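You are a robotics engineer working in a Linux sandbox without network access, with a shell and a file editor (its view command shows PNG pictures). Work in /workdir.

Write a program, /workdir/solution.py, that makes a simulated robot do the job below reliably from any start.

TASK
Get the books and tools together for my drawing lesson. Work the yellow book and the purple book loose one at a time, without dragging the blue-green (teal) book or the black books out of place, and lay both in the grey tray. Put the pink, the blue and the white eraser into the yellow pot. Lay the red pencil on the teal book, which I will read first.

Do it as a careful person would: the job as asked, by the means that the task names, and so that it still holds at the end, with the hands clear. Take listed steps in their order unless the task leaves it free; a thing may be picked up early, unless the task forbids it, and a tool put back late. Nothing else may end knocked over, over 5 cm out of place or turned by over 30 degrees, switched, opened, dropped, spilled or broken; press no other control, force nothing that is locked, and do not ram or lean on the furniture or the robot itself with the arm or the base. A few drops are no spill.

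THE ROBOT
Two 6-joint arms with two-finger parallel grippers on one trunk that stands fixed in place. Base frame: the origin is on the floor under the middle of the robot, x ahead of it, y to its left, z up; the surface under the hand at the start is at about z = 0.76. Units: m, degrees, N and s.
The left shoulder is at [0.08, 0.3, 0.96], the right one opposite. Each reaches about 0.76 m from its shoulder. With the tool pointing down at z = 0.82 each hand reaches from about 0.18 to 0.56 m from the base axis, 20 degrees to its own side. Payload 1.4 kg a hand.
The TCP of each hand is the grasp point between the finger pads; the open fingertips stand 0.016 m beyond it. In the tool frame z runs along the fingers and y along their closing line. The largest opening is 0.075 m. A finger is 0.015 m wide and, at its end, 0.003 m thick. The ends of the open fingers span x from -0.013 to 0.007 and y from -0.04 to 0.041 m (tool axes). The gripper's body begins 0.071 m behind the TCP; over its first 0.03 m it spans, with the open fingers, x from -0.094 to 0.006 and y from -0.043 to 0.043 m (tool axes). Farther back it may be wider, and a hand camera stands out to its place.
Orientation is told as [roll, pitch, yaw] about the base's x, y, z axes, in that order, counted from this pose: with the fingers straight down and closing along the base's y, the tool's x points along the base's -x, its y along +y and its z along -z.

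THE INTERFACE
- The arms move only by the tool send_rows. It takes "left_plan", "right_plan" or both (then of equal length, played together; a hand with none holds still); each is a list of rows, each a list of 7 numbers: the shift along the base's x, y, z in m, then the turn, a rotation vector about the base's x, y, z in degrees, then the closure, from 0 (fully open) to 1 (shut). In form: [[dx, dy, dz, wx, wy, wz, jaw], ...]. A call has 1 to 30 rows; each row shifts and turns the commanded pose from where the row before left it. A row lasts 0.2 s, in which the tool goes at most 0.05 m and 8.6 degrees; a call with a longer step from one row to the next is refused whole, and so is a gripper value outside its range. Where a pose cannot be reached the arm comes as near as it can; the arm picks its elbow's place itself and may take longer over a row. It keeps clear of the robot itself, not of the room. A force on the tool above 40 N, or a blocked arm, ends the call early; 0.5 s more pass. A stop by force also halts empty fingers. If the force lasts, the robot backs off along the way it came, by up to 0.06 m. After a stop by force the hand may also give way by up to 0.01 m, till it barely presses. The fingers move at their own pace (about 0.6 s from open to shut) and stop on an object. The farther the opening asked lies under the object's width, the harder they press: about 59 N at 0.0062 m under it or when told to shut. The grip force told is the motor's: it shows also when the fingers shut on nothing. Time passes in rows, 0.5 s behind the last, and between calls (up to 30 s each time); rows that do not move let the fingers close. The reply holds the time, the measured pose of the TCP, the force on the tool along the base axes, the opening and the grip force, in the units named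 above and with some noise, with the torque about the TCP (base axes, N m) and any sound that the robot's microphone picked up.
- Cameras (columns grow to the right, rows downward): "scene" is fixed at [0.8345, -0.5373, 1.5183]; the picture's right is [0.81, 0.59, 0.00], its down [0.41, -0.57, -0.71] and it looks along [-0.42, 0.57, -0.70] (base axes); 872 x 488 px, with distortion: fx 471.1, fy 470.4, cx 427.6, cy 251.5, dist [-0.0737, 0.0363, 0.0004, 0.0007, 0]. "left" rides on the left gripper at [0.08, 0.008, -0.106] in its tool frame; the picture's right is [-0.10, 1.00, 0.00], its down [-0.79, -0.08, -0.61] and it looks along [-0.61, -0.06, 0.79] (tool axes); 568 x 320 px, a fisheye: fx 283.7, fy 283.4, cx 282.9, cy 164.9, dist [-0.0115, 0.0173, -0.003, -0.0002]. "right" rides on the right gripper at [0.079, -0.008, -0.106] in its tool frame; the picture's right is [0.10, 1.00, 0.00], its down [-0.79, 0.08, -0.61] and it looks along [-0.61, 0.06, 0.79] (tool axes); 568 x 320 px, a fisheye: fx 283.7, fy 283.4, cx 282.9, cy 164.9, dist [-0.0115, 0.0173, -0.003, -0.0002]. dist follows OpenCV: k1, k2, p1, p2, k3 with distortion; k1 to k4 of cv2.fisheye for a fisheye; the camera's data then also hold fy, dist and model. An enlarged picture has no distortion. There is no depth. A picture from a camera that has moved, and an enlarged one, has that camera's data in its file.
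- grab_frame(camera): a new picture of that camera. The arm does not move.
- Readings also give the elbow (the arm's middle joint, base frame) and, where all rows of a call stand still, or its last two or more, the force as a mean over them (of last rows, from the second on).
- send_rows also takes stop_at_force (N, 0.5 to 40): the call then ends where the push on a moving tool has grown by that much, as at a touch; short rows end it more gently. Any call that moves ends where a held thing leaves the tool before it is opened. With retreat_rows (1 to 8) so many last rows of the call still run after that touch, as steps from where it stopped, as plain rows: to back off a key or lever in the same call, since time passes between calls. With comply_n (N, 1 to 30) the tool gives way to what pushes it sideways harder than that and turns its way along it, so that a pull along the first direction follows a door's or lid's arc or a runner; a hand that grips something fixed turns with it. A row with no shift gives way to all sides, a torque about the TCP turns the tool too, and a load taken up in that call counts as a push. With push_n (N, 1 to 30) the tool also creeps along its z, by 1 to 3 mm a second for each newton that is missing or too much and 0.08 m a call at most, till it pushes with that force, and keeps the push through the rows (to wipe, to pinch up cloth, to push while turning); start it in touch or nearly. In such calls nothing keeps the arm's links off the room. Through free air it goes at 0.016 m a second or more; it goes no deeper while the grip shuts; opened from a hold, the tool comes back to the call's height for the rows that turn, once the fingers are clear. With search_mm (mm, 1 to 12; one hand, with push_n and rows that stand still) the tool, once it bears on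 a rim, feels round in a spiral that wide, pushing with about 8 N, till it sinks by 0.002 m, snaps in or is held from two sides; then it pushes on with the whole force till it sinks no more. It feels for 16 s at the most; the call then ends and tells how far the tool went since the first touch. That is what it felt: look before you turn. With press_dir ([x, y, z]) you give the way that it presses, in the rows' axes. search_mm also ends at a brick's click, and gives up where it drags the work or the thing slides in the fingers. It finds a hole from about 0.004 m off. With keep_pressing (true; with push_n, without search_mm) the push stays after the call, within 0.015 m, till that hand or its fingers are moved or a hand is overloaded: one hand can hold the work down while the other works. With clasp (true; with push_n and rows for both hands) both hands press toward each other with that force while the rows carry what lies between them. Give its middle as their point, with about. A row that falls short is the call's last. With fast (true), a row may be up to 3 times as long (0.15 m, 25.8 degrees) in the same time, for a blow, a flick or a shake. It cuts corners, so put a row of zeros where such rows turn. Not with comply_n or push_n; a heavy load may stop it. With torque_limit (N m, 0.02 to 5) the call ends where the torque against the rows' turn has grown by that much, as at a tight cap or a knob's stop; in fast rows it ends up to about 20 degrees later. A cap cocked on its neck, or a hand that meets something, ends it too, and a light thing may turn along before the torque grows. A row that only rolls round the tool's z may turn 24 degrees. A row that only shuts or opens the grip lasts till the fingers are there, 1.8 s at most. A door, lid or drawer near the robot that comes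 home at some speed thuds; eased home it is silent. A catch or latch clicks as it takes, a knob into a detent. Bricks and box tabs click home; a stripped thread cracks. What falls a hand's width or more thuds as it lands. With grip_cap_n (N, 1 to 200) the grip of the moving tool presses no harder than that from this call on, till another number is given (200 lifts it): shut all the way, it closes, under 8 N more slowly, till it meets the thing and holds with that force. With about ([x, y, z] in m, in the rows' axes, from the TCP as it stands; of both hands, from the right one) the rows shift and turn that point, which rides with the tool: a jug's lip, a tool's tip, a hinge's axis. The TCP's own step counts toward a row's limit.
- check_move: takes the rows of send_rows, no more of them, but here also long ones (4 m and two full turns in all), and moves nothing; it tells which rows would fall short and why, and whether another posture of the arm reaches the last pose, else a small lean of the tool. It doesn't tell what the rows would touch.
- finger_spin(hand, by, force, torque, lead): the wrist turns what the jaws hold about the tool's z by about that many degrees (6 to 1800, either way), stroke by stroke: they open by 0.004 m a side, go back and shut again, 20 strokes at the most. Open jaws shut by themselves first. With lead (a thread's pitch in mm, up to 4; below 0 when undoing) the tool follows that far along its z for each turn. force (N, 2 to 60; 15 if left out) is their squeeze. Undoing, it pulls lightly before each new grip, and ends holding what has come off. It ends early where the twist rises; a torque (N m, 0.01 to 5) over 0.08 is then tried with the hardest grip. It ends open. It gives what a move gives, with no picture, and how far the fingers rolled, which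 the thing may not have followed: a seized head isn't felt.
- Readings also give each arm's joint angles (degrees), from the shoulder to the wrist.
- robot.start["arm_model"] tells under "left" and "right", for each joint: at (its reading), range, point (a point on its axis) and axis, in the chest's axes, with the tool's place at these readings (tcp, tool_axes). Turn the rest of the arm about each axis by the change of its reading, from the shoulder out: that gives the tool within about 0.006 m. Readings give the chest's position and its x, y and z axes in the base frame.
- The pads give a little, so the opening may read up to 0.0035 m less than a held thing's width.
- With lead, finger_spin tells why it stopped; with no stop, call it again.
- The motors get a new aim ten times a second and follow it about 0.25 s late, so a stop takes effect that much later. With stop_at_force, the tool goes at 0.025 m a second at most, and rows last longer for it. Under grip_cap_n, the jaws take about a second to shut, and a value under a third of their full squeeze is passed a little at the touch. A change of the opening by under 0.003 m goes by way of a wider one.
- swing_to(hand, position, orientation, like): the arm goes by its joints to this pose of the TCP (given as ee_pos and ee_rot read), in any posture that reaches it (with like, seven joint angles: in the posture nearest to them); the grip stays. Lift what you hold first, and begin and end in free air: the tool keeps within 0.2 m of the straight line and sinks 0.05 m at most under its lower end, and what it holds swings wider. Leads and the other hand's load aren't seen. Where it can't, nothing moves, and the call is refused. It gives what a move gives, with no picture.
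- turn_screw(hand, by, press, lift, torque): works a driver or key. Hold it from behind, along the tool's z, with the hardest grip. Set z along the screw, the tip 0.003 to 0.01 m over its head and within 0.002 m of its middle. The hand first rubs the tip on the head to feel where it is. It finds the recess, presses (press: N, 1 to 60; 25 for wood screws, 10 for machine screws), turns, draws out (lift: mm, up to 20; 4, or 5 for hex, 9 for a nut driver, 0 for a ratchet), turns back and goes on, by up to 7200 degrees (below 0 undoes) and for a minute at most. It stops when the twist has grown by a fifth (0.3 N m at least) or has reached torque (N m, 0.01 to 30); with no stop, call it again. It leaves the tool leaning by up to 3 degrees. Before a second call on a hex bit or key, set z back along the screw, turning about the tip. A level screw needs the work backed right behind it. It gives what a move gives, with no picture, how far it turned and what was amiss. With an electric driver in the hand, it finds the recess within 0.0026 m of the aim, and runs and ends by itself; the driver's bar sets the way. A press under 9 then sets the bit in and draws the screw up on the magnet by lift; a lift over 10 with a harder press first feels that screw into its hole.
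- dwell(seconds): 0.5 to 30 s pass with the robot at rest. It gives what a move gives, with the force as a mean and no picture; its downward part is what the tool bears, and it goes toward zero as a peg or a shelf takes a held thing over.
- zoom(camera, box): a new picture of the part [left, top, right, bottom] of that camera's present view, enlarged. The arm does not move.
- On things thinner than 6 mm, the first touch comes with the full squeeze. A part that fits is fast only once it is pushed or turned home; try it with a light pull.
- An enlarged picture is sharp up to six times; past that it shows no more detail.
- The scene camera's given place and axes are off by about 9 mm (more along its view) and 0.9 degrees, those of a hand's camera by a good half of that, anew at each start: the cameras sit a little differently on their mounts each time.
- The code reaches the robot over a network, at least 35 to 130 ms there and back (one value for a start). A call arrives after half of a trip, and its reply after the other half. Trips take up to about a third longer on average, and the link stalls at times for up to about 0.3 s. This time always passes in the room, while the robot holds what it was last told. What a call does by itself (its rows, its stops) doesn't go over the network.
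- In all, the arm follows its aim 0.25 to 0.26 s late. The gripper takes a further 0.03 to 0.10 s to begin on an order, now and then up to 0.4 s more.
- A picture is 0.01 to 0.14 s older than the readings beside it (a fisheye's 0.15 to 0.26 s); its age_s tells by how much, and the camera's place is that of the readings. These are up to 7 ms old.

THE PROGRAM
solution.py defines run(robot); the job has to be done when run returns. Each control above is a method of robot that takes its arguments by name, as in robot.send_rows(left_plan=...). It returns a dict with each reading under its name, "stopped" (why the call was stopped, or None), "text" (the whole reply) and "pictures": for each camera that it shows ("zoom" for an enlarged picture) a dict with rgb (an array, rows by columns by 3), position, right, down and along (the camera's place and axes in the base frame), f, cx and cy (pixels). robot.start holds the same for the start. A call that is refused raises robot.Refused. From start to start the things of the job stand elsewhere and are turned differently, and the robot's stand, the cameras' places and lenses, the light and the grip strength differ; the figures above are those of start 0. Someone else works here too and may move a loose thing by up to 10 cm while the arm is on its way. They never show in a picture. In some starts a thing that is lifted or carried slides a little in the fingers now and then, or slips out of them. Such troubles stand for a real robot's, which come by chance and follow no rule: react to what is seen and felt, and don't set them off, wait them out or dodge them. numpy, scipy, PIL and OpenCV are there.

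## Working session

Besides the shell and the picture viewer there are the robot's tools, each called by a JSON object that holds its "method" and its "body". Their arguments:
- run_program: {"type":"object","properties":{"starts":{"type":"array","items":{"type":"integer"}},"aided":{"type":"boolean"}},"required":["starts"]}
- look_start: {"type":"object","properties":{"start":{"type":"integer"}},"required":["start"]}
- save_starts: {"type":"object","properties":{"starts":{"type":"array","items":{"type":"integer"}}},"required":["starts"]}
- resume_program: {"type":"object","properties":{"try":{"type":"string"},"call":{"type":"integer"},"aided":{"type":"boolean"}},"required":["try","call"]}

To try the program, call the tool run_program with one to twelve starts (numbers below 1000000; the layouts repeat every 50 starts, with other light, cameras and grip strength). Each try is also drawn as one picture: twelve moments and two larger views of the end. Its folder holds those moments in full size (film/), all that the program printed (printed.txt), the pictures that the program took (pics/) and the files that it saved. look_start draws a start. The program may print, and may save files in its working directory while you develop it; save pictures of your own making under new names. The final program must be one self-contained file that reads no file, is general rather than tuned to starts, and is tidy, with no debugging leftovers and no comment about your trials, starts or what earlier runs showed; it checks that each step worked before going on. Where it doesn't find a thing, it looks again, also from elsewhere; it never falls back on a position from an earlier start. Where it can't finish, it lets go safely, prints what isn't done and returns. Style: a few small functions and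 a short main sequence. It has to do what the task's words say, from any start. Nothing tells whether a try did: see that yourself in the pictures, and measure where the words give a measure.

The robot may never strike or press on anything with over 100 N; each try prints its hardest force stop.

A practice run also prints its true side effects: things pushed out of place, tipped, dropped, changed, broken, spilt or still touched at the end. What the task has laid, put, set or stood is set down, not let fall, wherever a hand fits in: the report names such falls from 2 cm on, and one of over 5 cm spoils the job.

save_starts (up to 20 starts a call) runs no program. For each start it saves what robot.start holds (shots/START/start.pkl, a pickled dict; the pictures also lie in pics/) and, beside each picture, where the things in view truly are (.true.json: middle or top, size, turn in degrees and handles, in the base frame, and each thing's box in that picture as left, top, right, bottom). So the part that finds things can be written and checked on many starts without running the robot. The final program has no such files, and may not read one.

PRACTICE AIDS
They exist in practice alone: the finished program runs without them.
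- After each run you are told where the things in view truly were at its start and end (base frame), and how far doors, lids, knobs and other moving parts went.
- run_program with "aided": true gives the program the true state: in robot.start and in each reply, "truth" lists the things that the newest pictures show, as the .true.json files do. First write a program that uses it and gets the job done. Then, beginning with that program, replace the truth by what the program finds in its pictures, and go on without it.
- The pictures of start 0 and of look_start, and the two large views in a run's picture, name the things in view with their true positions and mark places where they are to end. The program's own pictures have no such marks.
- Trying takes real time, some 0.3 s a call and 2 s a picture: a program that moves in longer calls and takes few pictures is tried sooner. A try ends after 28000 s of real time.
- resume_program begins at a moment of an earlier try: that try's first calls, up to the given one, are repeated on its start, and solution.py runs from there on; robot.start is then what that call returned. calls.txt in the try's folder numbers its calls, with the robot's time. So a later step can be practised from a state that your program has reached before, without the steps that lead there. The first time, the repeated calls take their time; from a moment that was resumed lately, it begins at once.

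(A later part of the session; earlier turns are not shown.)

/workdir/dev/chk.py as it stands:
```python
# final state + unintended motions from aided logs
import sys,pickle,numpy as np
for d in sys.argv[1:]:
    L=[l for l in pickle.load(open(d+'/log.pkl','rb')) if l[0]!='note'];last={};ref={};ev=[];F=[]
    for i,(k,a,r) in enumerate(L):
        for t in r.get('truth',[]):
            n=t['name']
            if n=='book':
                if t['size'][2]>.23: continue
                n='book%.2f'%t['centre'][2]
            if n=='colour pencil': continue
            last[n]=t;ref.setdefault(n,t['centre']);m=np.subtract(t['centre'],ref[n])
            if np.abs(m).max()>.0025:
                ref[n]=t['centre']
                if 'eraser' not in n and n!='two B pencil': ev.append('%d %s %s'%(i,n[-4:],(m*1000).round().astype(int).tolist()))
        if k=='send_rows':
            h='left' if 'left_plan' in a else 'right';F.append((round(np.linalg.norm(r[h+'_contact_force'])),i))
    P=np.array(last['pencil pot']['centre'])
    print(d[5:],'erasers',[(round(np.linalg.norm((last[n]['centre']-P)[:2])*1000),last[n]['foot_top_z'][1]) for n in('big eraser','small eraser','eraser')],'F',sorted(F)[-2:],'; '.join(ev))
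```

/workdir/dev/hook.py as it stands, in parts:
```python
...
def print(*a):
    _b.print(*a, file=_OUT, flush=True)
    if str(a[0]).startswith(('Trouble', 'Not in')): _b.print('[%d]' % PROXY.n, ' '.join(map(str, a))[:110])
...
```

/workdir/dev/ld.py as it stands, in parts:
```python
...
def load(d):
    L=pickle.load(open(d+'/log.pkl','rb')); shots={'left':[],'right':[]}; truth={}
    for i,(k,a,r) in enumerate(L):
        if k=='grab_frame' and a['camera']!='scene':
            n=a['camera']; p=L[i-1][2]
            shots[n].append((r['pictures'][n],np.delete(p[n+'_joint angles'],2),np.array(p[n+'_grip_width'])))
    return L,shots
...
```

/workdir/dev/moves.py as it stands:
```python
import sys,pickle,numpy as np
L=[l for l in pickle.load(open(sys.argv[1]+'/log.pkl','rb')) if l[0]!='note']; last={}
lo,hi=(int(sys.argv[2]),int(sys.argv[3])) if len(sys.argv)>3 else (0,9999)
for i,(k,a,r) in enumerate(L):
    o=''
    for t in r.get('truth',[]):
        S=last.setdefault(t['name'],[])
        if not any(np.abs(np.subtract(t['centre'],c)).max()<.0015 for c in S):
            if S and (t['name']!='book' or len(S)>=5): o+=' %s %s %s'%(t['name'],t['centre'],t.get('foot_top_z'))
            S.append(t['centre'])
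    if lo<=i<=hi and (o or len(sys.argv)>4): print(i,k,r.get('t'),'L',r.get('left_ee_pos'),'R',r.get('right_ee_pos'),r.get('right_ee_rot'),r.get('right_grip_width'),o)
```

{"method": "run_program", "body": {"starts": [50,51,54,55,56,58,59,60,63,64,65,66], "aided": true}}

```text
start 50: the program ran to its end; ended at 687 s after 389 calls; force stops 0; side effects: none; picture: runs/024_start50/film.png
truly, at the start (base frame, m): book middle [0.57, 0.272, 0.913], turned 5.0 degrees; drawing tray middle [0.62, -0.05, 0.792], turned 0.0 degrees; book middle [0.59, 0.272, 0.879], turned 5.0 degrees; big eraser middle [0.33, 0.046, 0.766], turned -16.0 degrees; pencil pot middle [0.399, -0.067, 0.81], turned 50.0 degrees; eraser middle [0.392, -0.332, 0.766], turned 15.0 degrees; small eraser middle [0.373, -0.264, 0.765], turned 102.0 degrees; two B pencil middle [0.338, 0.145, 0.764], turned 162.0 degrees; book middle [0.61, 0.28, 0.845], turned 5.0 degrees; book middle [0.63, 0.276, 0.811], turned 5.0 degrees; book middle [0.63, 0.28, 0.777], turned 5.0 degrees; soft pencil middle [0.645, -0.335, 0.764], turned 3.0 degrees; hard pencil middle [0.65, -0.3, 0.764], turned -8.0 degrees; shavings drawer middle [0.716, -0.465, 0.781], slid to 0.0 (shut 0.0, open 0.05); sharpener crank middle [0.72, -0.534, 0.819], turned to 0.0 degrees (shut 0.0, open 360.0)
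truly, at the end (base frame, m): book middle [0.657, -0.044, 0.781], turned -18.0 degrees; drawing tray middle [0.62, -0.05, 0.792], turned 0.0 degrees; book middle [0.622, -0.036, 0.815], turned -12.0 degrees; pencil pot middle [0.4, -0.067, 0.81], turned 51.0 degrees; eraser middle [0.398, -0.074, 0.795], turned 48.0 degrees; two B pencil middle [0.595, 0.279, 0.866], turned 60.0 degrees; book middle [0.61, 0.28, 0.845], turned 4.0 degrees
truly, parts that move: shavings drawer slides from 0 (shut) to 50 (open) mm: 0 at the start, 0 to 0 on the way, 0 at the end; sharpener crank turns from 0 (shut) to 360 (open) degrees: 0 at the start, 0 to 0 on the way, 0 at the end; eraser drawer slides from 0 (shut) to 320 (open) mm: 0 at the start, 0 to 0 on the way, 0 at the end; instrument drawer slides from 0 (shut) to 320 (open) mm: 0 at the start, 0 to 0 on the way, 0 at the end
[147] Trouble: stopped in row 29 (right hand): the arm was blocked; the commanded pose is now the measured one
[196] Trouble: the purple book lies too low to get a finger under it
[271] Trouble: the blue eraser is not in the fingers
[389] Not in its place: nothing

start 51: the program ran to its end; ended at 669 s after 365 calls; force stops 0; side effects: none; picture: runs/024_start51/film.png
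truly, at the start (base frame, m): book middle [0.62, 0.222, 0.913], turned 5.0 degrees; drawing tray middle [0.67, -0.1, 0.792], turned 0.0 degrees; book middle [0.64, 0.222, 0.879], turned 5.0 degrees; big eraser middle [0.46, -0.074, 0.766], turned 101.0 degrees; pencil pot middle [0.48, -0.255, 0.81], turned -3.0 degrees; eraser middle [0.369, -0.212, 0.766], turned 44.0 degrees; small eraser middle [0.405, -0.301, 0.765], turned 123.0 degrees; two B pencil middle [0.428, 0.105, 0.764], turned 142.0 degrees; book middle [0.66, 0.23, 0.845], turned 5.0 degrees; book middle [0.68, 0.226, 0.811], turned 5.0 degrees; book middle [0.68, 0.23, 0.777], turned 5.0 degrees; hard pencil middle [0.7, -0.35, 0.764], turned -8.0 degrees; soft pencil middle [0.695, -0.385, 0.764], turned 3.0 degrees; shavings drawer middle [0.766, -0.515, 0.781], slid to 0.0 (shut 0.0, open 0.05)
truly, at the end (base frame, m): book middle [0.699, -0.08, 0.781], turned 162.0 degrees; drawing tray middle [0.67, -0.1, 0.792], turned 0.0 degrees; book middle [0.695, -0.098, 0.815], turned 150.0 degrees; pencil pot middle [0.481, -0.255, 0.81], turned -3.0 degrees; two B pencil middle [0.65, 0.227, 0.866], turned -91.0 degrees; book middle [0.66, 0.23, 0.845], turned 4.0 degrees
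truly, parts that move: shavings drawer slides from 0 (shut) to 50 (open) mm: 0 at the start, 0 to 0 on the way, 0 at the end; eraser drawer slides from 0 (shut) to 320 (open) mm: 0 at the start, 0 to 0 on the way, 0 at the end; instrument drawer slides from 0 (shut) to 320 (open) mm: 0 at the start, 0 to 0 on the way, 0 at the end; lamp switch turns from -10 (shut) to 10 (open) degrees: 10 at the start, 10 to 10 on the way, 10 at the end; sharpener crank turns from 0 (shut) to 360 (open) degrees: 0 at the start, 0 to 0 on the way, 0 at the end
[99] Trouble: stopped in row 18 (right hand): the held thing left the tool; the commanded pose is now the measured 
[365] Not in its place: nothing

start 54: the program ran to its end; ended at 526 s after 306 calls; force stops 0; side effects: none; picture: runs/024_start54/film.png
truly, at the start (base frame, m): book middle [0.62, 0.172, 0.913], turned 5.0 degrees; drawing tray middle [0.65, -0.175, 0.792], turned 179.0 degrees; book middle [0.64, 0.172, 0.879], turned 5.0 degrees; big eraser middle [0.502, 0.075, 0.766], turned -58.0 degrees; pencil pot middle [0.431, -0.199, 0.81], turned 142.0 degrees; eraser middle [0.517, -0.427, 0.766], turned -177.0 degrees; small eraser middle [0.426, -0.438, 0.765], turned -29.0 degrees; two B pencil middle [0.402, -0.072, 0.764], turned 19.0 degrees; book middle [0.66, 0.18, 0.845], turned 5.0 degrees; book middle [0.68, 0.176, 0.811], turned 5.0 degrees; book middle [0.68, 0.18, 0.777], turned 5.0 degrees; hard pencil middle [0.7, -0.4, 0.764], turned -8.0 degrees; soft pencil middle [0.695, -0.435, 0.764], turned 3.0 degrees
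truly, at the end (base frame, m): book middle [0.685, -0.172, 0.781], turned -176.0 degrees; drawing tray middle [0.65, -0.175, 0.792], turned 179.0 degrees; book middle [0.682, -0.171, 0.815], turned -153.0 degrees; pencil pot middle [0.431, -0.199, 0.81], turned 142.0 degrees; two B pencil middle [0.66, 0.177, 0.866], turned 89.0 degrees; book middle [0.66, 0.18, 0.845], turned 4.0 degrees
truly, parts that move: eraser drawer slides from 0 (shut) to 320 (open) mm: 0 at the start, 0 to 0 on the way, 0 at the end; instrument drawer slides from 0 (shut) to 320 (open) mm: 0 at the start, 0 to 0 on the way, 0 at the end; lamp head turns from -25 (shut) to 20 (open) degrees: 0 at the start, 0 to 0 on the way, 0 at the end; lamp switch turns from -10 (shut) to 10 (open) degrees: 10 at the start, 10 to 10 on the way, 10 at the end; shavings drawer slides from 0 (shut) to 50 (open) mm: 0 at the start, 0 to 0 on the way, 0 at the end; sharpener crank turns from 0 (shut) to 360 (open) degrees: 0 at the start, 0 to 0 on the way, 0 at the end; pencil drawer slides from 0 (shut) to 320 (open) mm: 0 at the start, 0 to 0 on the way, 0 at the end
[306] Not in its place: nothing

start 55: the program ran to its end; ended at 534 s after 295 calls; force stops 0; side effects: none; picture: runs/024_start55/film.png
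truly, at the start (base frame, m): book middle [0.57, 0.222, 0.913], turned 5.0 degrees; drawing tray middle [0.62, -0.1, 0.792], turned 0.0 degrees; book middle [0.59, 0.222, 0.879], turned 5.0 degrees; big eraser middle [0.401, 0.081, 0.766], turned -119.0 degrees; pencil pot middle [0.42, -0.198, 0.81], turned -105.0 degrees; eraser middle [0.4, -0.285, 0.766], turned 59.0 degrees; small eraser middle [0.31, -0.244, 0.765], turned -22.0 degrees; two B pencil middle [0.32, -0.045, 0.764], turned 72.0 degrees; book middle [0.61, 0.23, 0.845], turned 5.0 degrees; eraser drawer middle [0.497, -0.257, 0.659], slid to 0.0 (shut 0.0, open 0.32); book middle [0.63, 0.226, 0.811], turned 5.0 degrees; book middle [0.63, 0.23, 0.777], turned 5.0 degrees; hard pencil middle [0.65, -0.35, 0.764], turned -8.0 degrees; soft pencil middle [0.645, -0.385, 0.764], turned 3.0 degrees; instrument drawer middle [0.497, 0.15, 0.659], slid to 0.0 (shut 0.0, open 0.32); pencil drawer middle [0.497, 0.557, 0.659], slid to 0.0 (shut 0.0, open 0.32)
truly, at the end (base frame, m): book middle [0.656, -0.09, 0.781], turned -169.0 degrees; drawing tray middle [0.62, -0.1, 0.792], turned 0.0 degrees; book middle [0.651, -0.092, 0.815], turned -170.0 degrees; pencil pot middle [0.42, -0.198, 0.81], turned -105.0 degrees; two B pencil middle [0.602, 0.231, 0.866], turned 61.0 degrees; book middle [0.61, 0.23, 0.845], turned -44.0 degrees; pencil drawer middle [0.497, 0.557, 0.659], slid to 0.0 (shut 0.0, open 0.32)
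truly, parts that move: eraser drawer slides from 0 (shut) to 320 (open) mm: 0 at the start, 0 to 0 on the way, 0 at the end; instrument drawer slides from 0 (shut) to 320 (open) mm: 0 at the start, 0 to 0 on the way, 0 at the end; pencil drawer slides from 0 (shut) to 320 (open) mm: 0 at the start, 0 to 0 on the way, 0 at the end; shavings drawer slides from 0 (shut) to 50 (open) mm: 0 at the start, 0 to 0 on the way, 0 at the end; sharpener crank turns from 0 (shut) to 360 (open) degrees: 0 at the start, 0 to 0 on the way, 0 at the end; lamp head turns from -25 (shut) to 20 (open) degrees: 0 at the start, 0 to 0 on the way, 0 at the end
[295] Not in its place: nothing

start 56: the program ran to its end; ended at 546 s after 312 calls; force stops 0; side effects: none; picture: runs/024_start56/film.png
truly, at the start (base frame, m): book middle [0.57, 0.222, 0.913], turned 5.0 degrees; drawing tray middle [0.62, -0.1, 0.792], turned 0.0 degrees; book middle [0.59, 0.222, 0.879], turned 5.0 degrees; big eraser middle [0.424, -0.049, 0.766], turned 116.0 degrees; pencil pot middle [0.418, -0.148, 0.81], turned -16.0 degrees; eraser middle [0.429, -0.321, 0.766], turned -46.0 degrees; small eraser middle [0.313, -0.294, 0.765], turned 120.0 degrees; two B pencil middle [0.355, 0.042, 0.764], turned 140.0 degrees; book middle [0.61, 0.23, 0.845], turned 5.0 degrees; book middle [0.63, 0.226, 0.811], turned 5.0 degrees; book middle [0.63, 0.23, 0.777], turned 5.0 degrees; hard pencil middle [0.65, -0.35, 0.764], turned -8.0 degrees; soft pencil middle [0.645, -0.385, 0.764], turned 3.0 degrees; shavings drawer middle [0.716, -0.515, 0.781], slid to 0.0 (shut 0.0, open 0.05)
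truly, at the end (base frame, m): book middle [0.651, -0.091, 0.781], turned -168.0 degrees; drawing tray middle [0.62, -0.1, 0.792], turned 0.0 degrees; book middle [0.647, -0.093, 0.815], turned -168.0 degrees; pencil pot middle [0.417, -0.15, 0.81], turned -16.0 degrees; two B pencil middle [0.599, 0.229, 0.866], turned 60.0 degrees; book middle [0.61, 0.23, 0.845], turned 4.0 degrees
truly, parts that move: shavings drawer slides from 0 (shut) to 50 (open) mm: 0 at the start, 0 to 0 on the way, 0 at the end; eraser drawer slides from 0 (shut) to 320 (open) mm: 0 at the start, 0 to 0 on the way, 0 at the end; instrument drawer slides from 0 (shut) to 320 (open) mm: 0 at the start, 0 to 0 on the way, 0 at the end; lamp switch turns from -10 (shut) to 10 (open) degrees: 10 at the start, 10 to 10 on the way, 10 at the end; pencil drawer slides from 0 (shut) to 320 (open) mm: 0 at the start, 0 to 0 on the way, 0 at the end; sharpener crank turns from 0 (shut) to 360 (open) degrees: 0 at the start, 0 to 0 on the way, 0 at the end
[312] Not in its place: nothing

start 58: the program ran to its end; ended at 671 s after 358 calls; force stops 0; side effects: none; picture: runs/024_start58/film.png
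truly, at the start (base frame, m): book middle [0.62, 0.222, 0.913], turned 5.0 degrees; drawing tray middle [0.714, -0.07, 0.792], turned -87.0 degrees; book middle [0.64, 0.222, 0.879], turned 5.0 degrees; big eraser middle [0.459, -0.022, 0.766], turned -31.0 degrees; pencil pot middle [0.421, -0.154, 0.81], turned -30.0 degrees; eraser middle [0.45, -0.37, 0.766], turned 101.0 degrees; small eraser middle [0.393, -0.291, 0.765], turned -128.0 degrees; two B pencil middle [0.37, 0.025, 0.764], turned 51.0 degrees; book middle [0.66, 0.23, 0.845], turned 5.0 degrees; book middle [0.68, 0.226, 0.811], turned 5.0 degrees; book middle [0.68, 0.23, 0.777], turned 5.0 degrees; hard pencil middle [0.7, -0.35, 0.764], turned -8.0 degrees; soft pencil middle [0.695, -0.385, 0.764], turned 3.0 degrees; shavings drawer middle [0.766, -0.515, 0.781], slid to 0.0 (shut 0.0, open 0.05)
truly, at the end (base frame, m): book middle [0.758, -0.068, 0.781], turned 169.0 degrees; drawing tray middle [0.714, -0.07, 0.792], turned -87.0 degrees; book middle [0.74, -0.069, 0.815], turned 147.0 degrees; pencil pot middle [0.422, -0.154, 0.81], turned -30.0 degrees; two B pencil middle [0.649, 0.236, 0.866], turned 90.0 degrees; book middle [0.66, 0.23, 0.845], turned 4.0 degrees
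truly, parts that move: shavings drawer slides from 0 (shut) to 50 (open) mm: 0 at the start, 0 to 0 on the way, 0 at the end; eraser drawer slides from 0 (shut) to 320 (open) mm: 0 at the start, 0 to 0 on the way, 0 at the end; instrument drawer slides from 0 (shut) to 320 (open) mm: 0 at the start, 0 to 0 on the way, 0 at the end; lamp head turns from -25 (shut) to 20 (open) degrees: 0 at the start, 0 to 0 on the way, 0 at the end; lamp switch turns from -10 (shut) to 10 (open) degrees: 10 at the start, 10 to 10 on the way, 10 at the end; sharpener crank turns from 0 (shut) to 360 (open) degrees: 0 at the start, 0 to 0 on the way, 0 at the end
[320] Trouble: the red pencil is not in the fingers
[358] Not in its place: nothing

start 59: the program ran to its end; ended at 548 s after 307 calls; force stops 0; side effects: none; picture: runs/024_start59/film.png
truly, at the start (base frame, m): book middle [0.57, 0.272, 0.913], turned 5.0 degrees; drawing tray middle [0.62, -0.05, 0.792], turned 0.0 degrees; book middle [0.59, 0.272, 0.879], turned 5.0 degrees; big eraser middle [0.448, 0.115, 0.766], turned -59.0 degrees; pencil pot middle [0.432, -0.162, 0.81], turned 82.0 degrees; eraser middle [0.462, -0.297, 0.766], turned 101.0 degrees; small eraser middle [0.334, -0.367, 0.765], turned 151.0 degrees; two B pencil middle [0.332, 0.03, 0.764], turned -146.0 degrees; book middle [0.61, 0.28, 0.845], turned 5.0 degrees; eraser drawer middle [0.497, -0.207, 0.659], slid to 0.0 (shut 0.0, open 0.32); soft pencil middle [0.645, -0.335, 0.764], turned 3.0 degrees; hard pencil middle [0.65, -0.3, 0.764], turned -8.0 degrees; shavings drawer middle [0.716, -0.465, 0.781], slid to 0.0 (shut 0.0, open 0.05); book middle [0.63, 0.276, 0.811], turned 5.0 degrees; sharpener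 crank middle [0.72, -0.534, 0.819], turned to 0.0 degrees (shut 0.0, open 360.0); book middle [0.63, 0.28, 0.777], turned 5.0 degrees
truly, at the end (base frame, m): book middle [0.655, -0.042, 0.781], turned -179.0 degrees; drawing tray middle [0.62, -0.05, 0.792], turned 0.0 degrees; book middle [0.654, -0.047, 0.815], turned 179.0 degrees; pencil pot middle [0.432, -0.162, 0.81], turned 82.0 degrees; two B pencil middle [0.593, 0.279, 0.866], turned -61.0 degrees; book middle [0.61, 0.28, 0.845], turned 4.0 degrees
truly, parts that move: eraser drawer slides from 0 (shut) to 320 (open) mm: 0 at the start, 0 to 0 on the way, 0 at the end; shavings drawer slides from 0 (shut) to 50 (open) mm: 0 at the start, 0 to 0 on the way, 0 at the end; sharpener crank turns from 0 (shut) to 360 (open) degrees: 0 at the start, 0 to 0 on the way, 0 at the end; instrument drawer slides from 0 (shut) to 320 (open) mm: 0 at the start, 0 to 0 on the way, 0 at the end
[307] Not in its place: nothing

start 60: the program ran to its end; ended at 616 s after 350 calls; force stops 1, the hardest at 40 N; side effects: none; picture: runs/024_start60/film.png
truly, at the start (base frame, m): book middle [0.57, 0.272, 0.913], turned 5.0 degrees; drawing tray middle [0.62, -0.05, 0.792], turned 0.0 degrees; book middle [0.59, 0.272, 0.879], turned 5.0 degrees; big eraser middle [0.426, -0.048, 0.766], turned 174.0 degrees; pencil pot middle [0.429, -0.176, 0.81], turned -175.0 degrees; eraser middle [0.463, -0.293, 0.766], turned -145.0 degrees; small eraser middle [0.344, -0.164, 0.765], turned -110.0 degrees; two B pencil middle [0.385, 0.078, 0.764], turned -115.0 degrees; book middle [0.61, 0.28, 0.845], turned 5.0 degrees; book middle [0.63, 0.276, 0.811], turned 5.0 degrees; book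 middle [0.63, 0.28, 0.777], turned 5.0 degrees; soft pencil middle [0.645, -0.335, 0.764], turned 3.0 degrees; hard pencil middle [0.65, -0.3, 0.764], turned -8.0 degrees; shavings drawer middle [0.716, -0.465, 0.781], slid to 0.0 (shut 0.0, open 0.05); sharpener crank middle [0.72, -0.534, 0.819], turned to 0.0 degrees (shut 0.0, open 360.0)
truly, at the end (base frame, m): book middle [0.657, -0.039, 0.781], turned 179.0 degrees; drawing tray middle [0.621, -0.05, 0.792], turned 0.0 degrees; book middle [0.664, -0.047, 0.815], turned 177.0 degrees; pencil pot middle [0.428, -0.178, 0.81], turned -175.0 degrees; two B pencil middle [0.602, 0.28, 0.866], turned 59.0 degrees; book middle [0.61, 0.28, 0.845], turned 4.0 degrees
truly, parts that move: shavings drawer slides from 0 (shut) to 50 (open) mm: 0 at the start, 0 to 0 on the way, 0 at the end; sharpener crank turns from 0 (shut) to 360 (open) degrees: 0 at the start, 0 to 0 on the way, 0 at the end; eraser drawer slides from 0 (shut) to 320 (open) mm: 0 at the start, 0 to 0 on the way, 0 at the end; instrument drawer slides from 0 (shut) to 320 (open) mm: 0 at the start, 0 to 0 on the way, 0 at the end
[101] Trouble: stopped in row 3 (right hand): the force on the tool passed its limit at 40 N (the readings are from 
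[149] Trouble: the yellow book lies too low to get a finger under it
[350] Not in its place: nothing

start 63: the program ran to its end; ended at 635 s after 351 calls; force stops 0; side effects: none; picture: runs/024_start63/film.png
truly, at the start (base frame, m): book middle [0.57, 0.272, 0.913], turned 5.0 degrees; drawing tray middle [0.62, -0.05, 0.792], turned 0.0 degrees; book middle [0.59, 0.272, 0.879], turned 5.0 degrees; big eraser middle [0.317, 0.016, 0.766], turned 115.0 degrees; pencil pot middle [0.422, -0.186, 0.81], turned -95.0 degrees; eraser middle [0.561, -0.258, 0.766], turned 3.0 degrees; small eraser middle [0.308, -0.294, 0.765], turned -16.0 degrees; two B pencil middle [0.399, 0.052, 0.764], turned -94.0 degrees; book middle [0.61, 0.28, 0.845], turned 5.0 degrees; book middle [0.63, 0.276, 0.811], turned 5.0 degrees; book middle [0.63, 0.28, 0.777], turned 5.0 degrees; soft pencil middle [0.645, -0.335, 0.764], turned 3.0 degrees; hard pencil middle [0.65, -0.3, 0.764], turned -8.0 degrees; shavings drawer middle [0.716, -0.465, 0.781], slid to 0.0 (shut 0.0, open 0.05)
truly, at the end (base frame, m): book middle [0.652, -0.045, 0.781], turned -175.0 degrees; drawing tray middle [0.62, -0.05, 0.792], turned 0.0 degrees; book middle [0.648, -0.047, 0.815], turned -176.0 degrees; pencil pot middle [0.423, -0.186, 0.81], turned -95.0 degrees; two B pencil middle [0.602, 0.276, 0.866], turned -60.0 degrees; book middle [0.61, 0.28, 0.845], turned 4.0 degrees
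truly, parts that move: shavings drawer slides from 0 (shut) to 50 (open) mm: 0 at the start, 0 to 0 on the way, 0 at the end; eraser drawer slides from 0 (shut) to 320 (open) mm: 0 at the start, 0 to 0 on the way, 0 at the end; sharpener crank turns from 0 (shut) to 360 (open) degrees: 0 at the start, 0 to 0 on the way, 0 at the end; instrument drawer slides from 0 (shut) to 320 (open) mm: 0 at the start, 0 to 0 on the way, 0 at the end; lamp head turns from -25 (shut) to 20 (open) degrees: 0 at the start, 0 to 0 on the way, 0 at the end; pencil drawer slides from 0 (shut) to 320 (open) mm: 0 at the start, 0 to 0 on the way, 0 at the end
[249] Trouble: the white eraser is not in the fingers
[351] Not in its place: nothing

start 64: the program ran to its end; ended at 567 s after 320 calls; force stops 0; side effects: none; picture: runs/024_start64/film.png
truly, at the start (base frame, m): book middle [0.57, 0.222, 0.913], turned 5.0 degrees; drawing tray middle [0.615, -0.095, 0.792], turned 2.0 degrees; book middle [0.59, 0.222, 0.879], turned 5.0 degrees; big eraser middle [0.414, -0.082, 0.766], turned -79.0 degrees; pencil pot middle [0.366, -0.184, 0.81], turned -97.0 degrees; eraser middle [0.492, -0.343, 0.766], turned 82.0 degrees; small eraser middle [0.431, -0.343, 0.765], turned 59.0 degrees; two B pencil middle [0.348, 0.071, 0.764], turned 50.0 degrees; book middle [0.61, 0.23, 0.845], turned 5.0 degrees; book middle [0.63, 0.226, 0.811], turned 5.0 degrees; book middle [0.63, 0.23, 0.777], turned 5.0 degrees; hard pencil middle [0.65, -0.35, 0.764], turned -8.0 degrees; soft pencil middle [0.645, -0.385, 0.764], turned 3.0 degrees; shavings drawer middle [0.716, -0.515, 0.781], slid to 0.0 (shut 0.0, open 0.05); sharpener crank middle [0.72, -0.584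, 0.819], turned to 0.0 degrees (shut 0.0, open 360.0)
truly, at the end (base frame, m): book middle [0.664, -0.085, 0.781], turned -161.0 degrees; drawing tray middle [0.624, -0.091, 0.792], turned 1.0 degrees; book middle [0.656, -0.083, 0.815], turned -155.0 degrees; pencil pot middle [0.367, -0.184, 0.81], turned -97.0 degrees; two B pencil middle [0.6, 0.228, 0.866], turned -120.0 degrees; book middle [0.61, 0.23, 0.845], turned 4.0 degrees
truly, parts that move: shavings drawer slides from 0 (shut) to 50 (open) mm: 0 at the start, 0 to 0 on the way, 0 at the end; sharpener crank turns from 0 (shut) to 360 (open) degrees: 0 at the start, 0 to 0 on the way, 0 at the end; eraser drawer slides from 0 (shut) to 320 (open) mm: 0 at the start, 0 to 0 on the way, 0 at the end; instrument drawer slides from 0 (shut) to 320 (open) mm: 0 at the start, 0 to 0 on the way, 0 at the end; lamp head turns from -25 (shut) to 20 (open) degrees: 0 at the start, 0 to 0 on the way, 0 at the end; lamp switch turns from -10 (shut) to 10 (open) degrees: 10 at the start, 10 to 10 on the way, 10 at the end; pencil drawer slides from 0 (shut) to 320 (open) mm: 0 at the start, 0 to 0 on the way, 0 at the end
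[214] Trouble: the blue eraser is not in the fingers
[320] Not in its place: nothing

start 65: the program ran to its end; ended at 546 s after 318 calls; force stops 0; side effects: none; picture: runs/024_start65/film.png
truly, at the start (base frame, m): book middle [0.57, 0.172, 0.913], turned 5.0 degrees; drawing tray middle [0.62, -0.15, 0.792], turned 0.0 degrees; book middle [0.59, 0.172, 0.879], turned 5.0 degrees; big eraser middle [0.312, -0.101, 0.766], turned 77.0 degrees; pencil pot middle [0.36, -0.236, 0.81], turned 7.0 degrees; eraser middle [0.38, -0.371, 0.766], turned 46.0 degrees; small eraser middle [0.465, -0.393, 0.765], turned -30.0 degrees; two B pencil middle [0.353, 0.08, 0.764], turned 27.0 degrees; book middle [0.61, 0.18, 0.845], turned 5.0 degrees; book middle [0.63, 0.176, 0.811], turned 5.0 degrees; book middle [0.63, 0.18, 0.777], turned 5.0 degrees; hard pencil middle [0.65, -0.4, 0.764], turned -8.0 degrees; soft pencil middle [0.645, -0.435, 0.764], turned 3.0 degrees; shavings drawer middle [0.716, -0.565, 0.781], slid to 0.0 (shut 0.0, open 0.05)
truly, at the end (base frame, m): book middle [0.653, -0.144, 0.781], turned -171.0 degrees; drawing tray middle [0.62, -0.15, 0.792], turned 0.0 degrees; book middle [0.645, -0.146, 0.815], turned -170.0 degrees; pencil pot middle [0.36, -0.237, 0.81], turned 7.0 degrees; eraser middle [0.361, -0.238, 0.795], turned -169.0 degrees; two B pencil middle [0.591, 0.179, 0.866], turned -120.0 degrees; book middle [0.61, 0.18, 0.845], turned 4.0 degrees
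truly, parts that move: shavings drawer slides from 0 (shut) to 50 (open) mm: 0 at the start, 0 to 0 on the way, 0 at the end; eraser drawer slides from 0 (shut) to 320 (open) mm: 0 at the start, 0 to 0 on the way, 0 at the end; instrument drawer slides from 0 (shut) to 320 (open) mm: 0 at the start, 0 to 0 on the way, 0 at the end; lamp head turns from -25 (shut) to 20 (open) degrees: 0 at the start, 0 to 0 on the way, 0 at the end; lamp switch turns from -10 (shut) to 10 (open) degrees: 10 at the start, 10 to 10 on the way, 10 at the end; pencil drawer slides from 0 (shut) to 320 (open) mm: 0 at the start, 0 to 0 on the way, 0 at the end; sharpener crank turns from 0 (shut) to 360 (open) degrees: 0 at the start, 0 to 0 on the way, 0 at the end
[179] Trouble: the pink eraser is not in the fingers
[318] Not in its place: nothing

start 66: the program ran to its end; ended at 538 s after 302 calls; force stops 0; side effects: none; picture: runs/024_start66/film.png
truly, at the start (base frame, m): book middle [0.57, 0.172, 0.913], turned 5.0 degrees; drawing tray middle [0.62, -0.15, 0.792], turned 0.0 degrees; book middle [0.59, 0.172, 0.879], turned 5.0 degrees; big eraser middle [0.43, 0.057, 0.766], turned 117.0 degrees; pencil pot middle [0.418, -0.199, 0.81], turned 9.0 degrees; eraser middle [0.37, -0.4, 0.766], turned 161.0 degrees; small eraser middle [0.44, -0.431, 0.765], turned 132.0 degrees; two B pencil middle [0.337, -0.101, 0.764], turned -149.0 degrees; book middle [0.61, 0.18, 0.845], turned 5.0 degrees; book middle [0.63, 0.176, 0.811], turned 5.0 degrees; book middle [0.63, 0.18, 0.777], turned 5.0 degrees; hard pencil middle [0.65, -0.4, 0.764], turned -8.0 degrees; soft pencil middle [0.645, -0.435, 0.764], turned 3.0 degrees; shavings drawer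 middle [0.716, -0.565, 0.781], slid to 0.0 (shut 0.0, open 0.05)
truly, at the end (base frame, m): book middle [0.651, -0.145, 0.781], turned -169.0 degrees; drawing tray middle [0.62, -0.15, 0.792], turned 0.0 degrees; book middle [0.647, -0.145, 0.815], turned -167.0 degrees; pencil pot middle [0.42, -0.199, 0.81], turned 9.0 degrees; eraser middle [0.426, -0.198, 0.795], turned -165.0 degrees; two B pencil middle [0.598, 0.186, 0.866], turned 61.0 degrees; book middle [0.61, 0.18, 0.845], turned 4.0 degrees
truly, parts that move: shavings drawer slides from 0 (shut) to 50 (open) mm: 0 at the start, 0 to 0 on the way, 0 at the end; eraser drawer slides from 0 (shut) to 320 (open) mm: 0 at the start, 0 to 0 on the way, 0 at the end; instrument drawer slides from 0 (shut) to 320 (open) mm: 0 at the start, 0 to 0 on the way, 0 at the end; lamp head turns from -25 (shut) to 20 (open) degrees: 0 at the start, 0 to 0 on the way, 0 at the end; lamp switch turns from -10 (shut) to 10 (open) degrees: 10 at the start, 10 to 10 on the way, 10 at the end; pencil drawer slides from 0 (shut) to 320 (open) mm: 0 at the start, 0 to 0 on the way, 0 at the end; sharpener crank turns from 0 (shut) to 360 (open) degrees: 0 at the start, 0 to 0 on the way, 0 at the end
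[302] Not in its place: nothing
```

```bash
cd /workdir; python dev/chk.py runs/024_*; sed -n '/\[13[0-9]\]/,/\[21[0-9]\]/p' runs/024_start50/out.txt | cut -c1-220; echo; sed -n '/\[9[0-9]\]/,/\[16[0-9]\]/p' runs/024_start60/out.txt | cut -c1-260
```

```text
024_start50 erasers [(9, 0.778), (4, 0.789), (7, 0.801)] F [(12, 79), (12, 125)] 
024_start51 erasers [(2, 0.778), (25, 0.783), (13, 0.79)] F [(11, 270), (14, 117)] 
024_start54 erasers [(4, 0.778), (6, 0.789), (3, 0.801)] F [(12, 286), (13, 147)] 
024_start55 erasers [(4, 0.778), (6, 0.789), (14, 0.81)] F [(10, 148), (13, 208)] 
024_start56 erasers [(3, 0.778), (1, 0.789), (1, 0.801)] F [(9, 182), (9, 301)] 
024_start58 erasers [(2, 0.778), (9, 0.789), (6, 0.801)] F [(10, 179), (16, 180)] 
024_start59 erasers [(4, 0.778), (7, 0.789), (6, 0.801)] F [(13, 153), (14, 152)] 
024_start60 erasers [(3, 0.778), (25, 0.783), (20, 0.777)] F [(14, 152), (14, 335)] 
024_start63 erasers [(5, 0.778), (3, 0.789), (6, 0.801)] F [(11, 76), (11, 93)] 
024_start64 erasers [(2, 0.778), (10, 0.789), (20, 0.795)] F [(10, 211), (11, 128)] 97 tray [4, 3, 0]; 99 tray [5, 1, 0]
024_start65 erasers [(4, 0.778), (9, 0.789), (1, 0.801)] F [(14, 108), (14, 307)] 
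024_start66 erasers [(3, 0.778), (4, 0.789), (6, 0.801)] F [(10, 149), (11, 40)] 
   [131] let go rows 6 w 0.0619 f [2.3, 4.4, -2.5]
   [137] seen purple book 0.80 [0.562 0.26  0.896] 90.0 err [-2. -3.  0.]
   [143] at edge rows 3 w 0.0619 f [-2.8, -4.3, 3.0]
  ! 145 send_rows ['stopped in row 29 (right hand): the arm was blocked; the commanded pose is now the measured one']
Trouble: stopped in row 29 (right hand): the arm was blocked; the commanded pose is now the measured one
   [147] trouble rows 29 w 0.0340 f [-0.2, 0.0, -0.4] | purple book [0.644, -0.03, 0.859] [0.798, 0.92]
   [157] seen tray 0.44 [ 0.62  -0.052  0.825] 89.9 err [ 0. -2.  0.]
   [163] NOT SEEN purple book 0.16 [0.634 0.268 0.896] 90.0 err [ 12. 304.  64.]
   [166] NOT SEEN purple book 0.14 [0.63  0.25  0.896] 90.0 err [  8. 286.  64.]
   [196] seen purple book 0.69 [ 0.626 -0.042  0.828] 93.9 err [ 4. -6. -4.]
Trouble: the purple book lies too low to get a finger under it
   [196] trouble rows 11 w 0.0000 f [-4.7, 3.9, -2.7] | purple book [0.622, -0.036, 0.815] [0.798, 0.832]
   [204] seen tray 0.45 [ 0.62  -0.038  0.825] 90.8 err [ 0. 12.  0.]
   [210] seen purple book 0.71 [ 0.63  -0.036  0.828] 95.2 err [ 8.  0. -4.]

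   [93] at edge rows 9 w 0.0616 f [-4.3, -5.2, 1.6]
   [95] down rows 28 w 0.0339 f [-6.6, -2.2, -2.4] | yellow book [0.638, -0.045, 0.825] [0.764, 0.887]
  ! 99 send_rows ['stopped in row 3 (right hand): the force on the tool passed its limit at 40 N (the readings are from after the stop); the commanded pose is now the measured one']
Trouble: stopped in row 3 (right hand): the force on the tool passed its limit at 40 N (the readings are from after the stop); the commanded pose is now the measured one
   [101] trouble rows 5 w 0.0742 f [-0.5, 0.3, 0.6] | yellow book [0.661, -0.04, 0.781] [0.764, 0.798]
   [110] seen tray 0.46 [ 0.622 -0.052  0.825] 89.9 err [ 1. -2.  0.]
   [116] NOT SEEN yellow book 0.11 [0.526 0.13  0.93 ] 91.9 err [-135.  170.  132.]
   [119] NOT SEEN yellow book 0.11 [0.568 0.144 0.93 ] 91.9 err [-93. 184. 132.]
   [149] seen yellow book 0.66 [ 0.658 -0.048  0.794] 93.2 err [-3. -8. -4.]
Trouble: the yellow book lies too low to get a finger under it
   [149] trouble rows 11 w 0.0000 f [-4.8, 3.7, -3.4]
   [157] seen tray 0.45 [ 0.62  -0.048  0.825] 90.3 err [-1.  2.  0.]
   [163] seen yellow book 0.59 [ 0.66  -0.044  0.794] 92.6 err [-1. -4. -4.]
```

```bash
cd /workdir; python dev/det.py runs/024_start50 143 153;python dev/moves.py runs/024_start50 143 158;  python dev/det.py runs/024_start60 95 103; python dev/moves.py runs/024_start60 94 104; python - <<'E'
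import pickle
L=[l for l in pickle.load(open('runs/024_start60/log.pkl','rb')) if l[0]!='note']
for i in range(95,101): print(i,L[i][2]['right_joint angles'],L[i][2]['right_contact_force'],L[i][2]['right_ft_torque'])
print(L[99][2]['text'][:600])
E
```

```text
143 right 3 sum [ 1.4 -0.3 -1.1] meas [477.3 256.3 916.6] chain [477.2 256.3 916.1] true [506.4 255.2 874.8] f [-2.8, -4.3, 3.0]  {}
        cmd [480.3 256.4 908.3]
        settle err [-0.1  0.1 -0.9] trim [ 3.  -0.4 -6.9]
144 right 2 sum [0. 0. 0.] meas [479.3 257.9 930.6] chain [479.  258.1 930.2] true [509.  258.1 888.7] f [-2.3, -3.5, 0.9]  {'grip_cap_n': 200}
        cmd [480.3 256.4 908.3]
145 right 29 sum [ 109.  -288.4   70.4] meas [576.6 -36.  932.6] chain [577.  -36.5 933. ] true [593.7 -40.6 894.3] f [0.5, 1.0, -1.6] stopped in row 29 (right hand): the arm was blocked; the commanded pose is now the measured one {}
        cmd [589.3 -32.  978.7]
146 dwell
        cmd [577.  -36.5 933. ]
147 swing_to
148 left 6 sum [0. 0. 0.] meas [201.4 513.9 990. ] chain [201.1 514.1 990.3] true [198.3 521.1 988.8] f [0.1, 0.4, -0.1]  {}
        cmd [202.7 513.  991.3]
149 right 2 sum [0. 0. 0.] meas [569.9 -38.4 915. ] chain [570.1 -38.4 915.1] true [585.4 -43.1 877.3] f [-0.8, -0.5, -1.3]  {'grip_cap_n': 200}
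        cmd [577.  -36.5 933. ]
150 right 7 sum [-57.5 -25.9  23.5] meas [520.6 -60.4 951.3] chain [520.5 -60.5 951.5] true [535.1 -65.1 913.8] f [4.6, 2.5, -0.8]  {}
        cmd [519.5 -62.4 956.4]
151 right 28 sum [-330.7 -488.    46.6] meas [ 189.5 -549.8 1000.9] chain [ 189.3 -550.  1001. ] true [ 200.5 -519.7  988.1] f [0.5, 1.6, 0.1]  {}
        cmd [ 188.7 -550.4 1003.1]
152 right 25 sum [281.7 456.   48.9] meas [ 469.   -96.1 1054.7] chain [ 469.1  -96.3 1054.6] true [ 470.3 -109.2 1035.4] f [-6.2, -3.4, -3.7]  {}
        cmd [ 470.4  -94.4 1052. ]
153 dwell
144 send_rows 273.3 L [0.2015, 0.514, 0.99] R [0.4793, 0.2579, 0.9306] [87.6, 10.5, -69.0] 0.036  book [0.566, 0.264, 0.884] [0.862, 0.906]
145 send_rows 280.3 L [0.2014, 0.514, 0.99] R [0.5766, -0.036, 0.9326] [63.1, 11.9, -71.0] 0.034  book [0.644, -0.03, 0.859] [0.798, 0.92]
149 send_rows 285.2 L [0.2014, 0.5139, 0.99] R [0.5699, -0.0384, 0.915] [59.7, 11.1, -71.4] 0.0751  book [0.631, -0.032, 0.843] [0.798, 0.889]
150 send_rows 287.2 L [0.2014, 0.5139, 0.99] R [0.5206, -0.0604, 0.9513] [59.2, 11.2, -71.8] 0.0751  book [0.622, -0.036, 0.815] [0.798, 0.832]
95 right 28 sum [ 122.9 -300.1   -1. ] meas [587.3 -48.3 872. ] chain [587.  -48.6 871.9] true [592.  -52.6 863.5] f [-6.6, -2.2, -2.4]  {}
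        cmd [605.1 -40.1 913.8]
96 right 5 sum [  4.5   1.  -16.7] meas [594.2 -44.1 868.6] chain [594.  -44.  868.6] true [598.8 -48.2 860.2] f [-6.3, -1.9, -1.3]  {}
        cmd [609.5 -39.1 897.1]
97 right 6 sum [  5.3   0.9 -17. ] meas [596.3 -42.3 849.3] chain [596.4 -42.2 849.3] true [600.7 -46.7 841.2] f [-7.7, -2.9, -1.9]  {}
        cmd [614.8 -38.2 880.1]
98 right 6 sum [  6.7   0.6 -19.5] meas [599.6 -43.5 826.4] chain [599.2 -43.3 825.8] true [603.1 -47.9 818.1] f [-7.3, -1.5, -2.4]  {}
        cmd [621.6 -37.6 860.6]
99 right 5 sum [-13.1  -1.6  -9.9] meas [596.  -42.5 823.7] chain [595.8 -42.1 823.4] true [599.6 -46.8 815.9] f [1.1, 0.4, 0.5] stopped in row 3 (right hand): the force on the tool passed its limit at 40 N (the readings are from after the stop); the commanded pose is now the measured one {}
        cmd [608.5 -39.2 850.7]
100 dwell
        cmd [595.8 -42.1 823.4]
101 swing_to
102 left 6 sum [0. 0. 0.] meas [195.5 528.9 989.6] chain [195.5 528.6 989.7] true [199.4 519.5 988.1] f [1.2, 0.1, 1.1]  {}
        cmd [196.  529.1 991.6]
103 right 30 sum [-404.4 -486.5  168.3] meas [ 193.8 -529.3  991. ] chain [ 194.1 -529.3  990.9] true [ 202.6 -520.7  989.3] f [3.7, -3.1, 2.3]  {}
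        cmd [ 191.4 -528.6  991.7]
94 send_rows 169.7 L [0.1958, 0.5291, 0.9898] R [0.4827, 0.2609, 0.935] [83.7, 3.5, -70.9] 0.0354  book [0.548, 0.267, 0.919] [0.896, 0.941]
95 send_rows 175.9 L [0.1956, 0.529, 0.9898] R [0.5873, -0.0483, 0.872] [57.3, 8.7, -73.9] 0.0339  book [0.638, -0.045, 0.825] [0.764, 0.887]
96 send_rows 178.0 L [0.1956, 0.529, 0.9898] R [0.5942, -0.0441, 0.8686] [54.5, 9.9, -73.6] 0.0434  book [0.644, -0.041, 0.823] [0.764, 0.881]
97 send_rows 180.4 L [0.1955, 0.529, 0.9897] R [0.5963, -0.0423, 0.8493] [47.8, 11.5, -74.5] 0.0542  book [0.648, -0.04, 0.812] [0.764, 0.861]
98 send_rows 182.6 L [0.1955, 0.5289, 0.9897] R [0.5996, -0.0435, 0.8264] [42.9, 12.3, -75.2] 0.0693  book [0.66, -0.04, 0.794] [0.764, 0.823]
99 send_rows 183.7 L [0.1955, 0.5289, 0.9896] R [0.596, -0.0425, 0.8237] [41.8, 12.7, -74.9] 0.0742  book [0.661, -0.04, 0.781] [0.764, 0.798]
95 [21.1, 39.7, 0.0, 106.3, -23.7, 89.5, 100.1] [-6.6, -2.2, -2.4] [0.19, -0.11, 0.03]
96 [20.8, 41.4, 0.0, 101.5, -17.9, 87.8, 100.6] [-6.3, -1.9, -1.3] [-0.04, -0.13, -0.02]
97 [20.4, 44.6, 0.0, 95.4, -8.7, 86.0, 101.8] [-7.7, -2.9, -1.9] [-0.03, -0.19, -0.03]
98 [19.8, 48.7, 0.0, 90.2, -2.8, 84.5, 102.0] [-7.3, -1.5, -2.4] [0.04, -0.17, -0.11]
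99 [19.8, 48.8, 0.0, 90.1, -1.9, 83.7, 102.0] [1.1, 0.4, 0.5] [-0.03, 0.11, -0.03]
100 [19.8, 48.8, 0.0, 90.1, -1.9, 83.7, 102.0] [0.7, 0.0, 0.6] [-0.05, 0.07, 0.04]
t: 183.7
left_ee_pos: [0.1955, 0.5289, 0.9896]
left_ee_rot: [1.4, -6.7, 55.0]
left_contact_force: [0.3, 0.0, -0.5]
left_ft_torque: [0.0, 0.01, -0.01]
left_grip_width: 0.0
left_grasp_force: 37.7
left_joint angles: [-58.2, 2.0, 0.0, 99.6, 71.7, 91.0, -3.2]
left_elbow: [0.0751, 0.325, 1.2242]
right_ee_pos: [0.596, -0.0425, 0.8237]
right_ee_rot: [41.8, 12.7, -74.9]
right_contact_force: [1.1, 0.4, 0.5]
right_ft_torque: [-0.03, 0.11, -0.03]
right_grip_width: 0.0742
right_grasp_force: 0.1
right_joint angles: [19.8, 48.8, 0.0, 90.1, -1.9, 83.7, 102.0]
right_elbow: [0.2661, -0.2261, 1.1342]
right joint
```

```bash
cd /workdir; for s in 50 58 63 64 65; do echo == $s; grep -B8 -A3 "not in the fingers" runs/024_start$s/out.txt | cut -c1-200 | grep -v "seen pot"; done; grep -B3 -A12 "Trouble" runs/024_start51/out.txt | cut -c1-200
```

```text
== 50
   grasp right [ 0.37  -0.264  0.76 ] [102.655 -10.      0.      0.018] room 0.032
   [262] seen blue eraser 0.72 [ 0.375 -0.258  0.771] 102.7 err [2. 6. 0.]
   [265] touch 4 -3.0 rows 6 w 0.0364 f [0.1, 0.1, 2.0] | blue eraser [0.443, -0.278, 0.765] [0.76, 0.771]
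   [266] touch 8 -6.8 rows 3 w 0.0364 f [-0.8, 0.1, 1.8]
   [267] touch 12 -9.4 rows 3 w 0.0364 f [-1.5, 1.0, 3.2]
   [268] touch 16 -9.9 rows 3 w 0.0364 f [-2.3, 0.8, 7.8]
   [269] down [-2. -2.  9.] rows 3 w 0.0364 f [0.3, 2.0, 2.9]
   [271] picked rows 7 w 0.0000 f [-1.7, -1.9, -2.2]
Trouble: the blue eraser is not in the fingers
   [271] trouble rows 7 w 0.0000 f [-1.7, -1.9, -2.2]
   [282] seen blue eraser 0.76 [ 0.442 -0.276  0.771] 97.9 err [-1.  2.  0.]
== 58
   [300] out rows 10 w 0.0000 f [-1.0, -0.5, -3.1] | white eraser [0.417, -0.158, 0.795] [0.789, 0.801]
   [307] seen teal book 0.73 [0.656 0.23  0.862] 89.6 err [-4. -0.  0.]
   [310] seen red pencil 0.69 [0.367 0.024 0.767] 52.3 err [-3. -1.  0.]
   grasp left [0.367 0.024 0.76 ] [ 52.27  -10.      0.      0.008] room 0.055
   [314] seen red pencil 0.68 [0.368 0.022 0.767] 51.5 err [-2. -3.  0.]
   [317] touch 4 6.7 rows 6 w 0.0263 f [-2.0, 1.6, 6.9] | red pencil [0.393, 0.077, 0.764] [0.76, 0.767]
   [318] down [-2.  1. -8.] rows 3 w 0.0260 f [-3.4, 2.6, 1.8]
   [320] picked rows 6 w 0.0000 f [0.4, 0.7, -2.4]
Trouble: the red pencil is not in the fingers
   [320] trouble rows 6 w 0.0000 f [0.4, 0.7, -2.4]
   [329] seen teal book 0.73 [0.658 0.23  0.862] 90.3 err [-2. -0.  0.]
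   [332] seen red pencil 0.73 [0.385 0.069 0.767] 52.3 err [-8. -7.  0.]
== 63
   [237] seen white eraser 0.92 [ 0.559 -0.258  0.772] 3.6 err [-2.  0.  0.]
   grasp right [ 0.559 -0.258  0.76 ] [273.638 -10.      0.      0.042] room 0.026
   [241] seen white eraser 0.81 [ 0.561 -0.257  0.772] 3.6 err [0. 1. 0.]
   [245] touch 4 1.9 rows 5 w 0.0601 f [-1.9, -0.8, 1.2] | white eraser [0.488, -0.243, 0.766] [0.76, 0.772]
   [246] touch 8 0.1 rows 3 w 0.0601 f [-0.4, 0.2, 1.5]
   [247] down [-1. -1.  0.] rows 3 w 0.0601 f [-2.7, -0.4, -0.5]
   [249] picked rows 6 w 0.0000 f [-2.0, 0.4, -1.8]
Trouble: the white eraser is not in the fingers
   [249] trouble rows 6 w 0.0000 f [-2.0, 0.4, -1.8]
   [260] NOT SEEN white eraser 0.45 [ 0.487 -0.243  0.772] 3.6 err [-1.  0.  0.]
== 64
   [203] seen blue eraser 0.91 [ 0.43  -0.342  0.771] 59.7 err [-1.  1.  0.]
   grasp right [ 0.43  -0.342  0.76 ] [239.683 -10.      0.      0.018] room 0.021
   [207] seen blue eraser 0.89 [ 0.432 -0.343  0.771] 59.7 err [1. 0. 0.]
   [210] touch 4 -0.8 rows 6 w 0.0367 f [0.3, -2.1, 4.7] | blue eraser [0.421, -0.257, 0.765] [0.76, 0.771]
   [211] touch 8 -1.4 rows 3 w 0.0367 f [-1.3, -1.8, 9.3]
   [212] down [-2.  1.  0.] rows 3 w 0.0367 f [2.1, -2.3, 1.7]
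   [214] picked rows 7 w 0.0000 f [0.2, 0.2, -2.3]
Trouble: the blue eraser is not in the fingers
   [214] trouble rows 7 w 0.0000 f [0.2, 0.2, -2.3]
   [225] seen blue eraser 0.91 [ 0.421 -0.256  0.771] 66.8 err [0. 1. 0.]
== 65
   [168] seen pink eraser 0.88 [ 0.315 -0.097  0.773] 76.4 err [3. 4. 0.]
   grasp right [ 0.315 -0.097  0.76 ] [ 76.394 -10.      0.      0.023] room 0.033
   [172] seen pink eraser 0.87 [ 0.316 -0.097  0.773] 76.4 err [4. 4. 0.]
   [175] touch 4 -0.6 rows 6 w 0.0410 f [0.1, 1.4, 3.7] | pink eraser [0.413, -0.102, 0.766] [0.76, 0.773]
   [176] touch 8 -0.7 rows 3 w 0.0410 f [-1.9, -0.4, 6.2]
   [177] down [ 0. -1.  0.] rows 3 w 0.0410 f [-1.6, 0.5, 2.8]
   [179] picked rows 7 w 0.0000 f [0.5, 0.3, -2.2]
Trouble: the pink eraser is not in the fingers
   [179] trouble rows 7 w 0.0000 f [0.5, 0.3, -2.2]
   [190] seen pink eraser 0.89 [ 0.414 -0.1    0.773] 85.3 err [1. 2. 0.]
   [89] seen yellow book 0.75 [0.59  0.212 0.93 ] 90.0 err [-4. -2.  0.]
   [95] at edge rows 3 w 0.0616 f [-3.7, -3.7, 2.0]
  ! 97 send_rows ['stopped in row 18 (right hand): the held thing left the tool; the commanded pose is now the measured one']
Trouble: stopped in row 18 (right hand): the held thing left the tool; the commanded pose is now the measured one
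   [99] trouble rows 28 w 0.0000 f [3.3, 1.8, 0.8] | yellow book [0.672, 0.122, 0.913] [0.896, 0.93]
   [108] seen tray 0.34 [ 0.668 -0.082  0.825] 89.9 err [-2. 18.  0.]
   [114] seen yellow book 0.61 [0.674 0.124 0.93 ] 110.1 err [2. 2. 0.]
   [118] drawn rows 23 w 0.0000 f [-2.4, -0.4, -2.8] | yellow book [0.621, 0.241, 0.913] [0.896, 0.93]
   [124] seen yellow book 0.55 [0.62  0.242 0.93 ] 107.5 err [-1.  1.  0.]
   [132] at edge rows 3 w 0.0619 f [-2.1, -2.6, 1.9]
   [134] slid rows 23 w 0.0351 f [2.8, 4.1, -0.4] | yellow book [0.587, 0.224, 0.915] [0.896, 0.933]
   [136] let go rows 6 w 0.0621 f [3.6, 5.8, -2.4] | yellow book [0.586, 0.224, 0.913] [0.896, 0.93]
   [142] seen yellow book 0.76 [0.582 0.222 0.93 ] 93.2 err [-4. -2.  0.]
   [148] at edge rows 3 w 0.0621 f [-3.2, -3.9, 2.2]
   [150] down rows 28 w 0.0338 f [-0.9, 0.8, -4.1] | yellow book [0.689, -0.081, 0.825] [0.764, 0.887]
   [156] lowered rows 6 w 0.0736 f [5.5, 1.7, -2.5] | yellow book [0.698, -0.08, 0.781] [0.764, 0.798]
```

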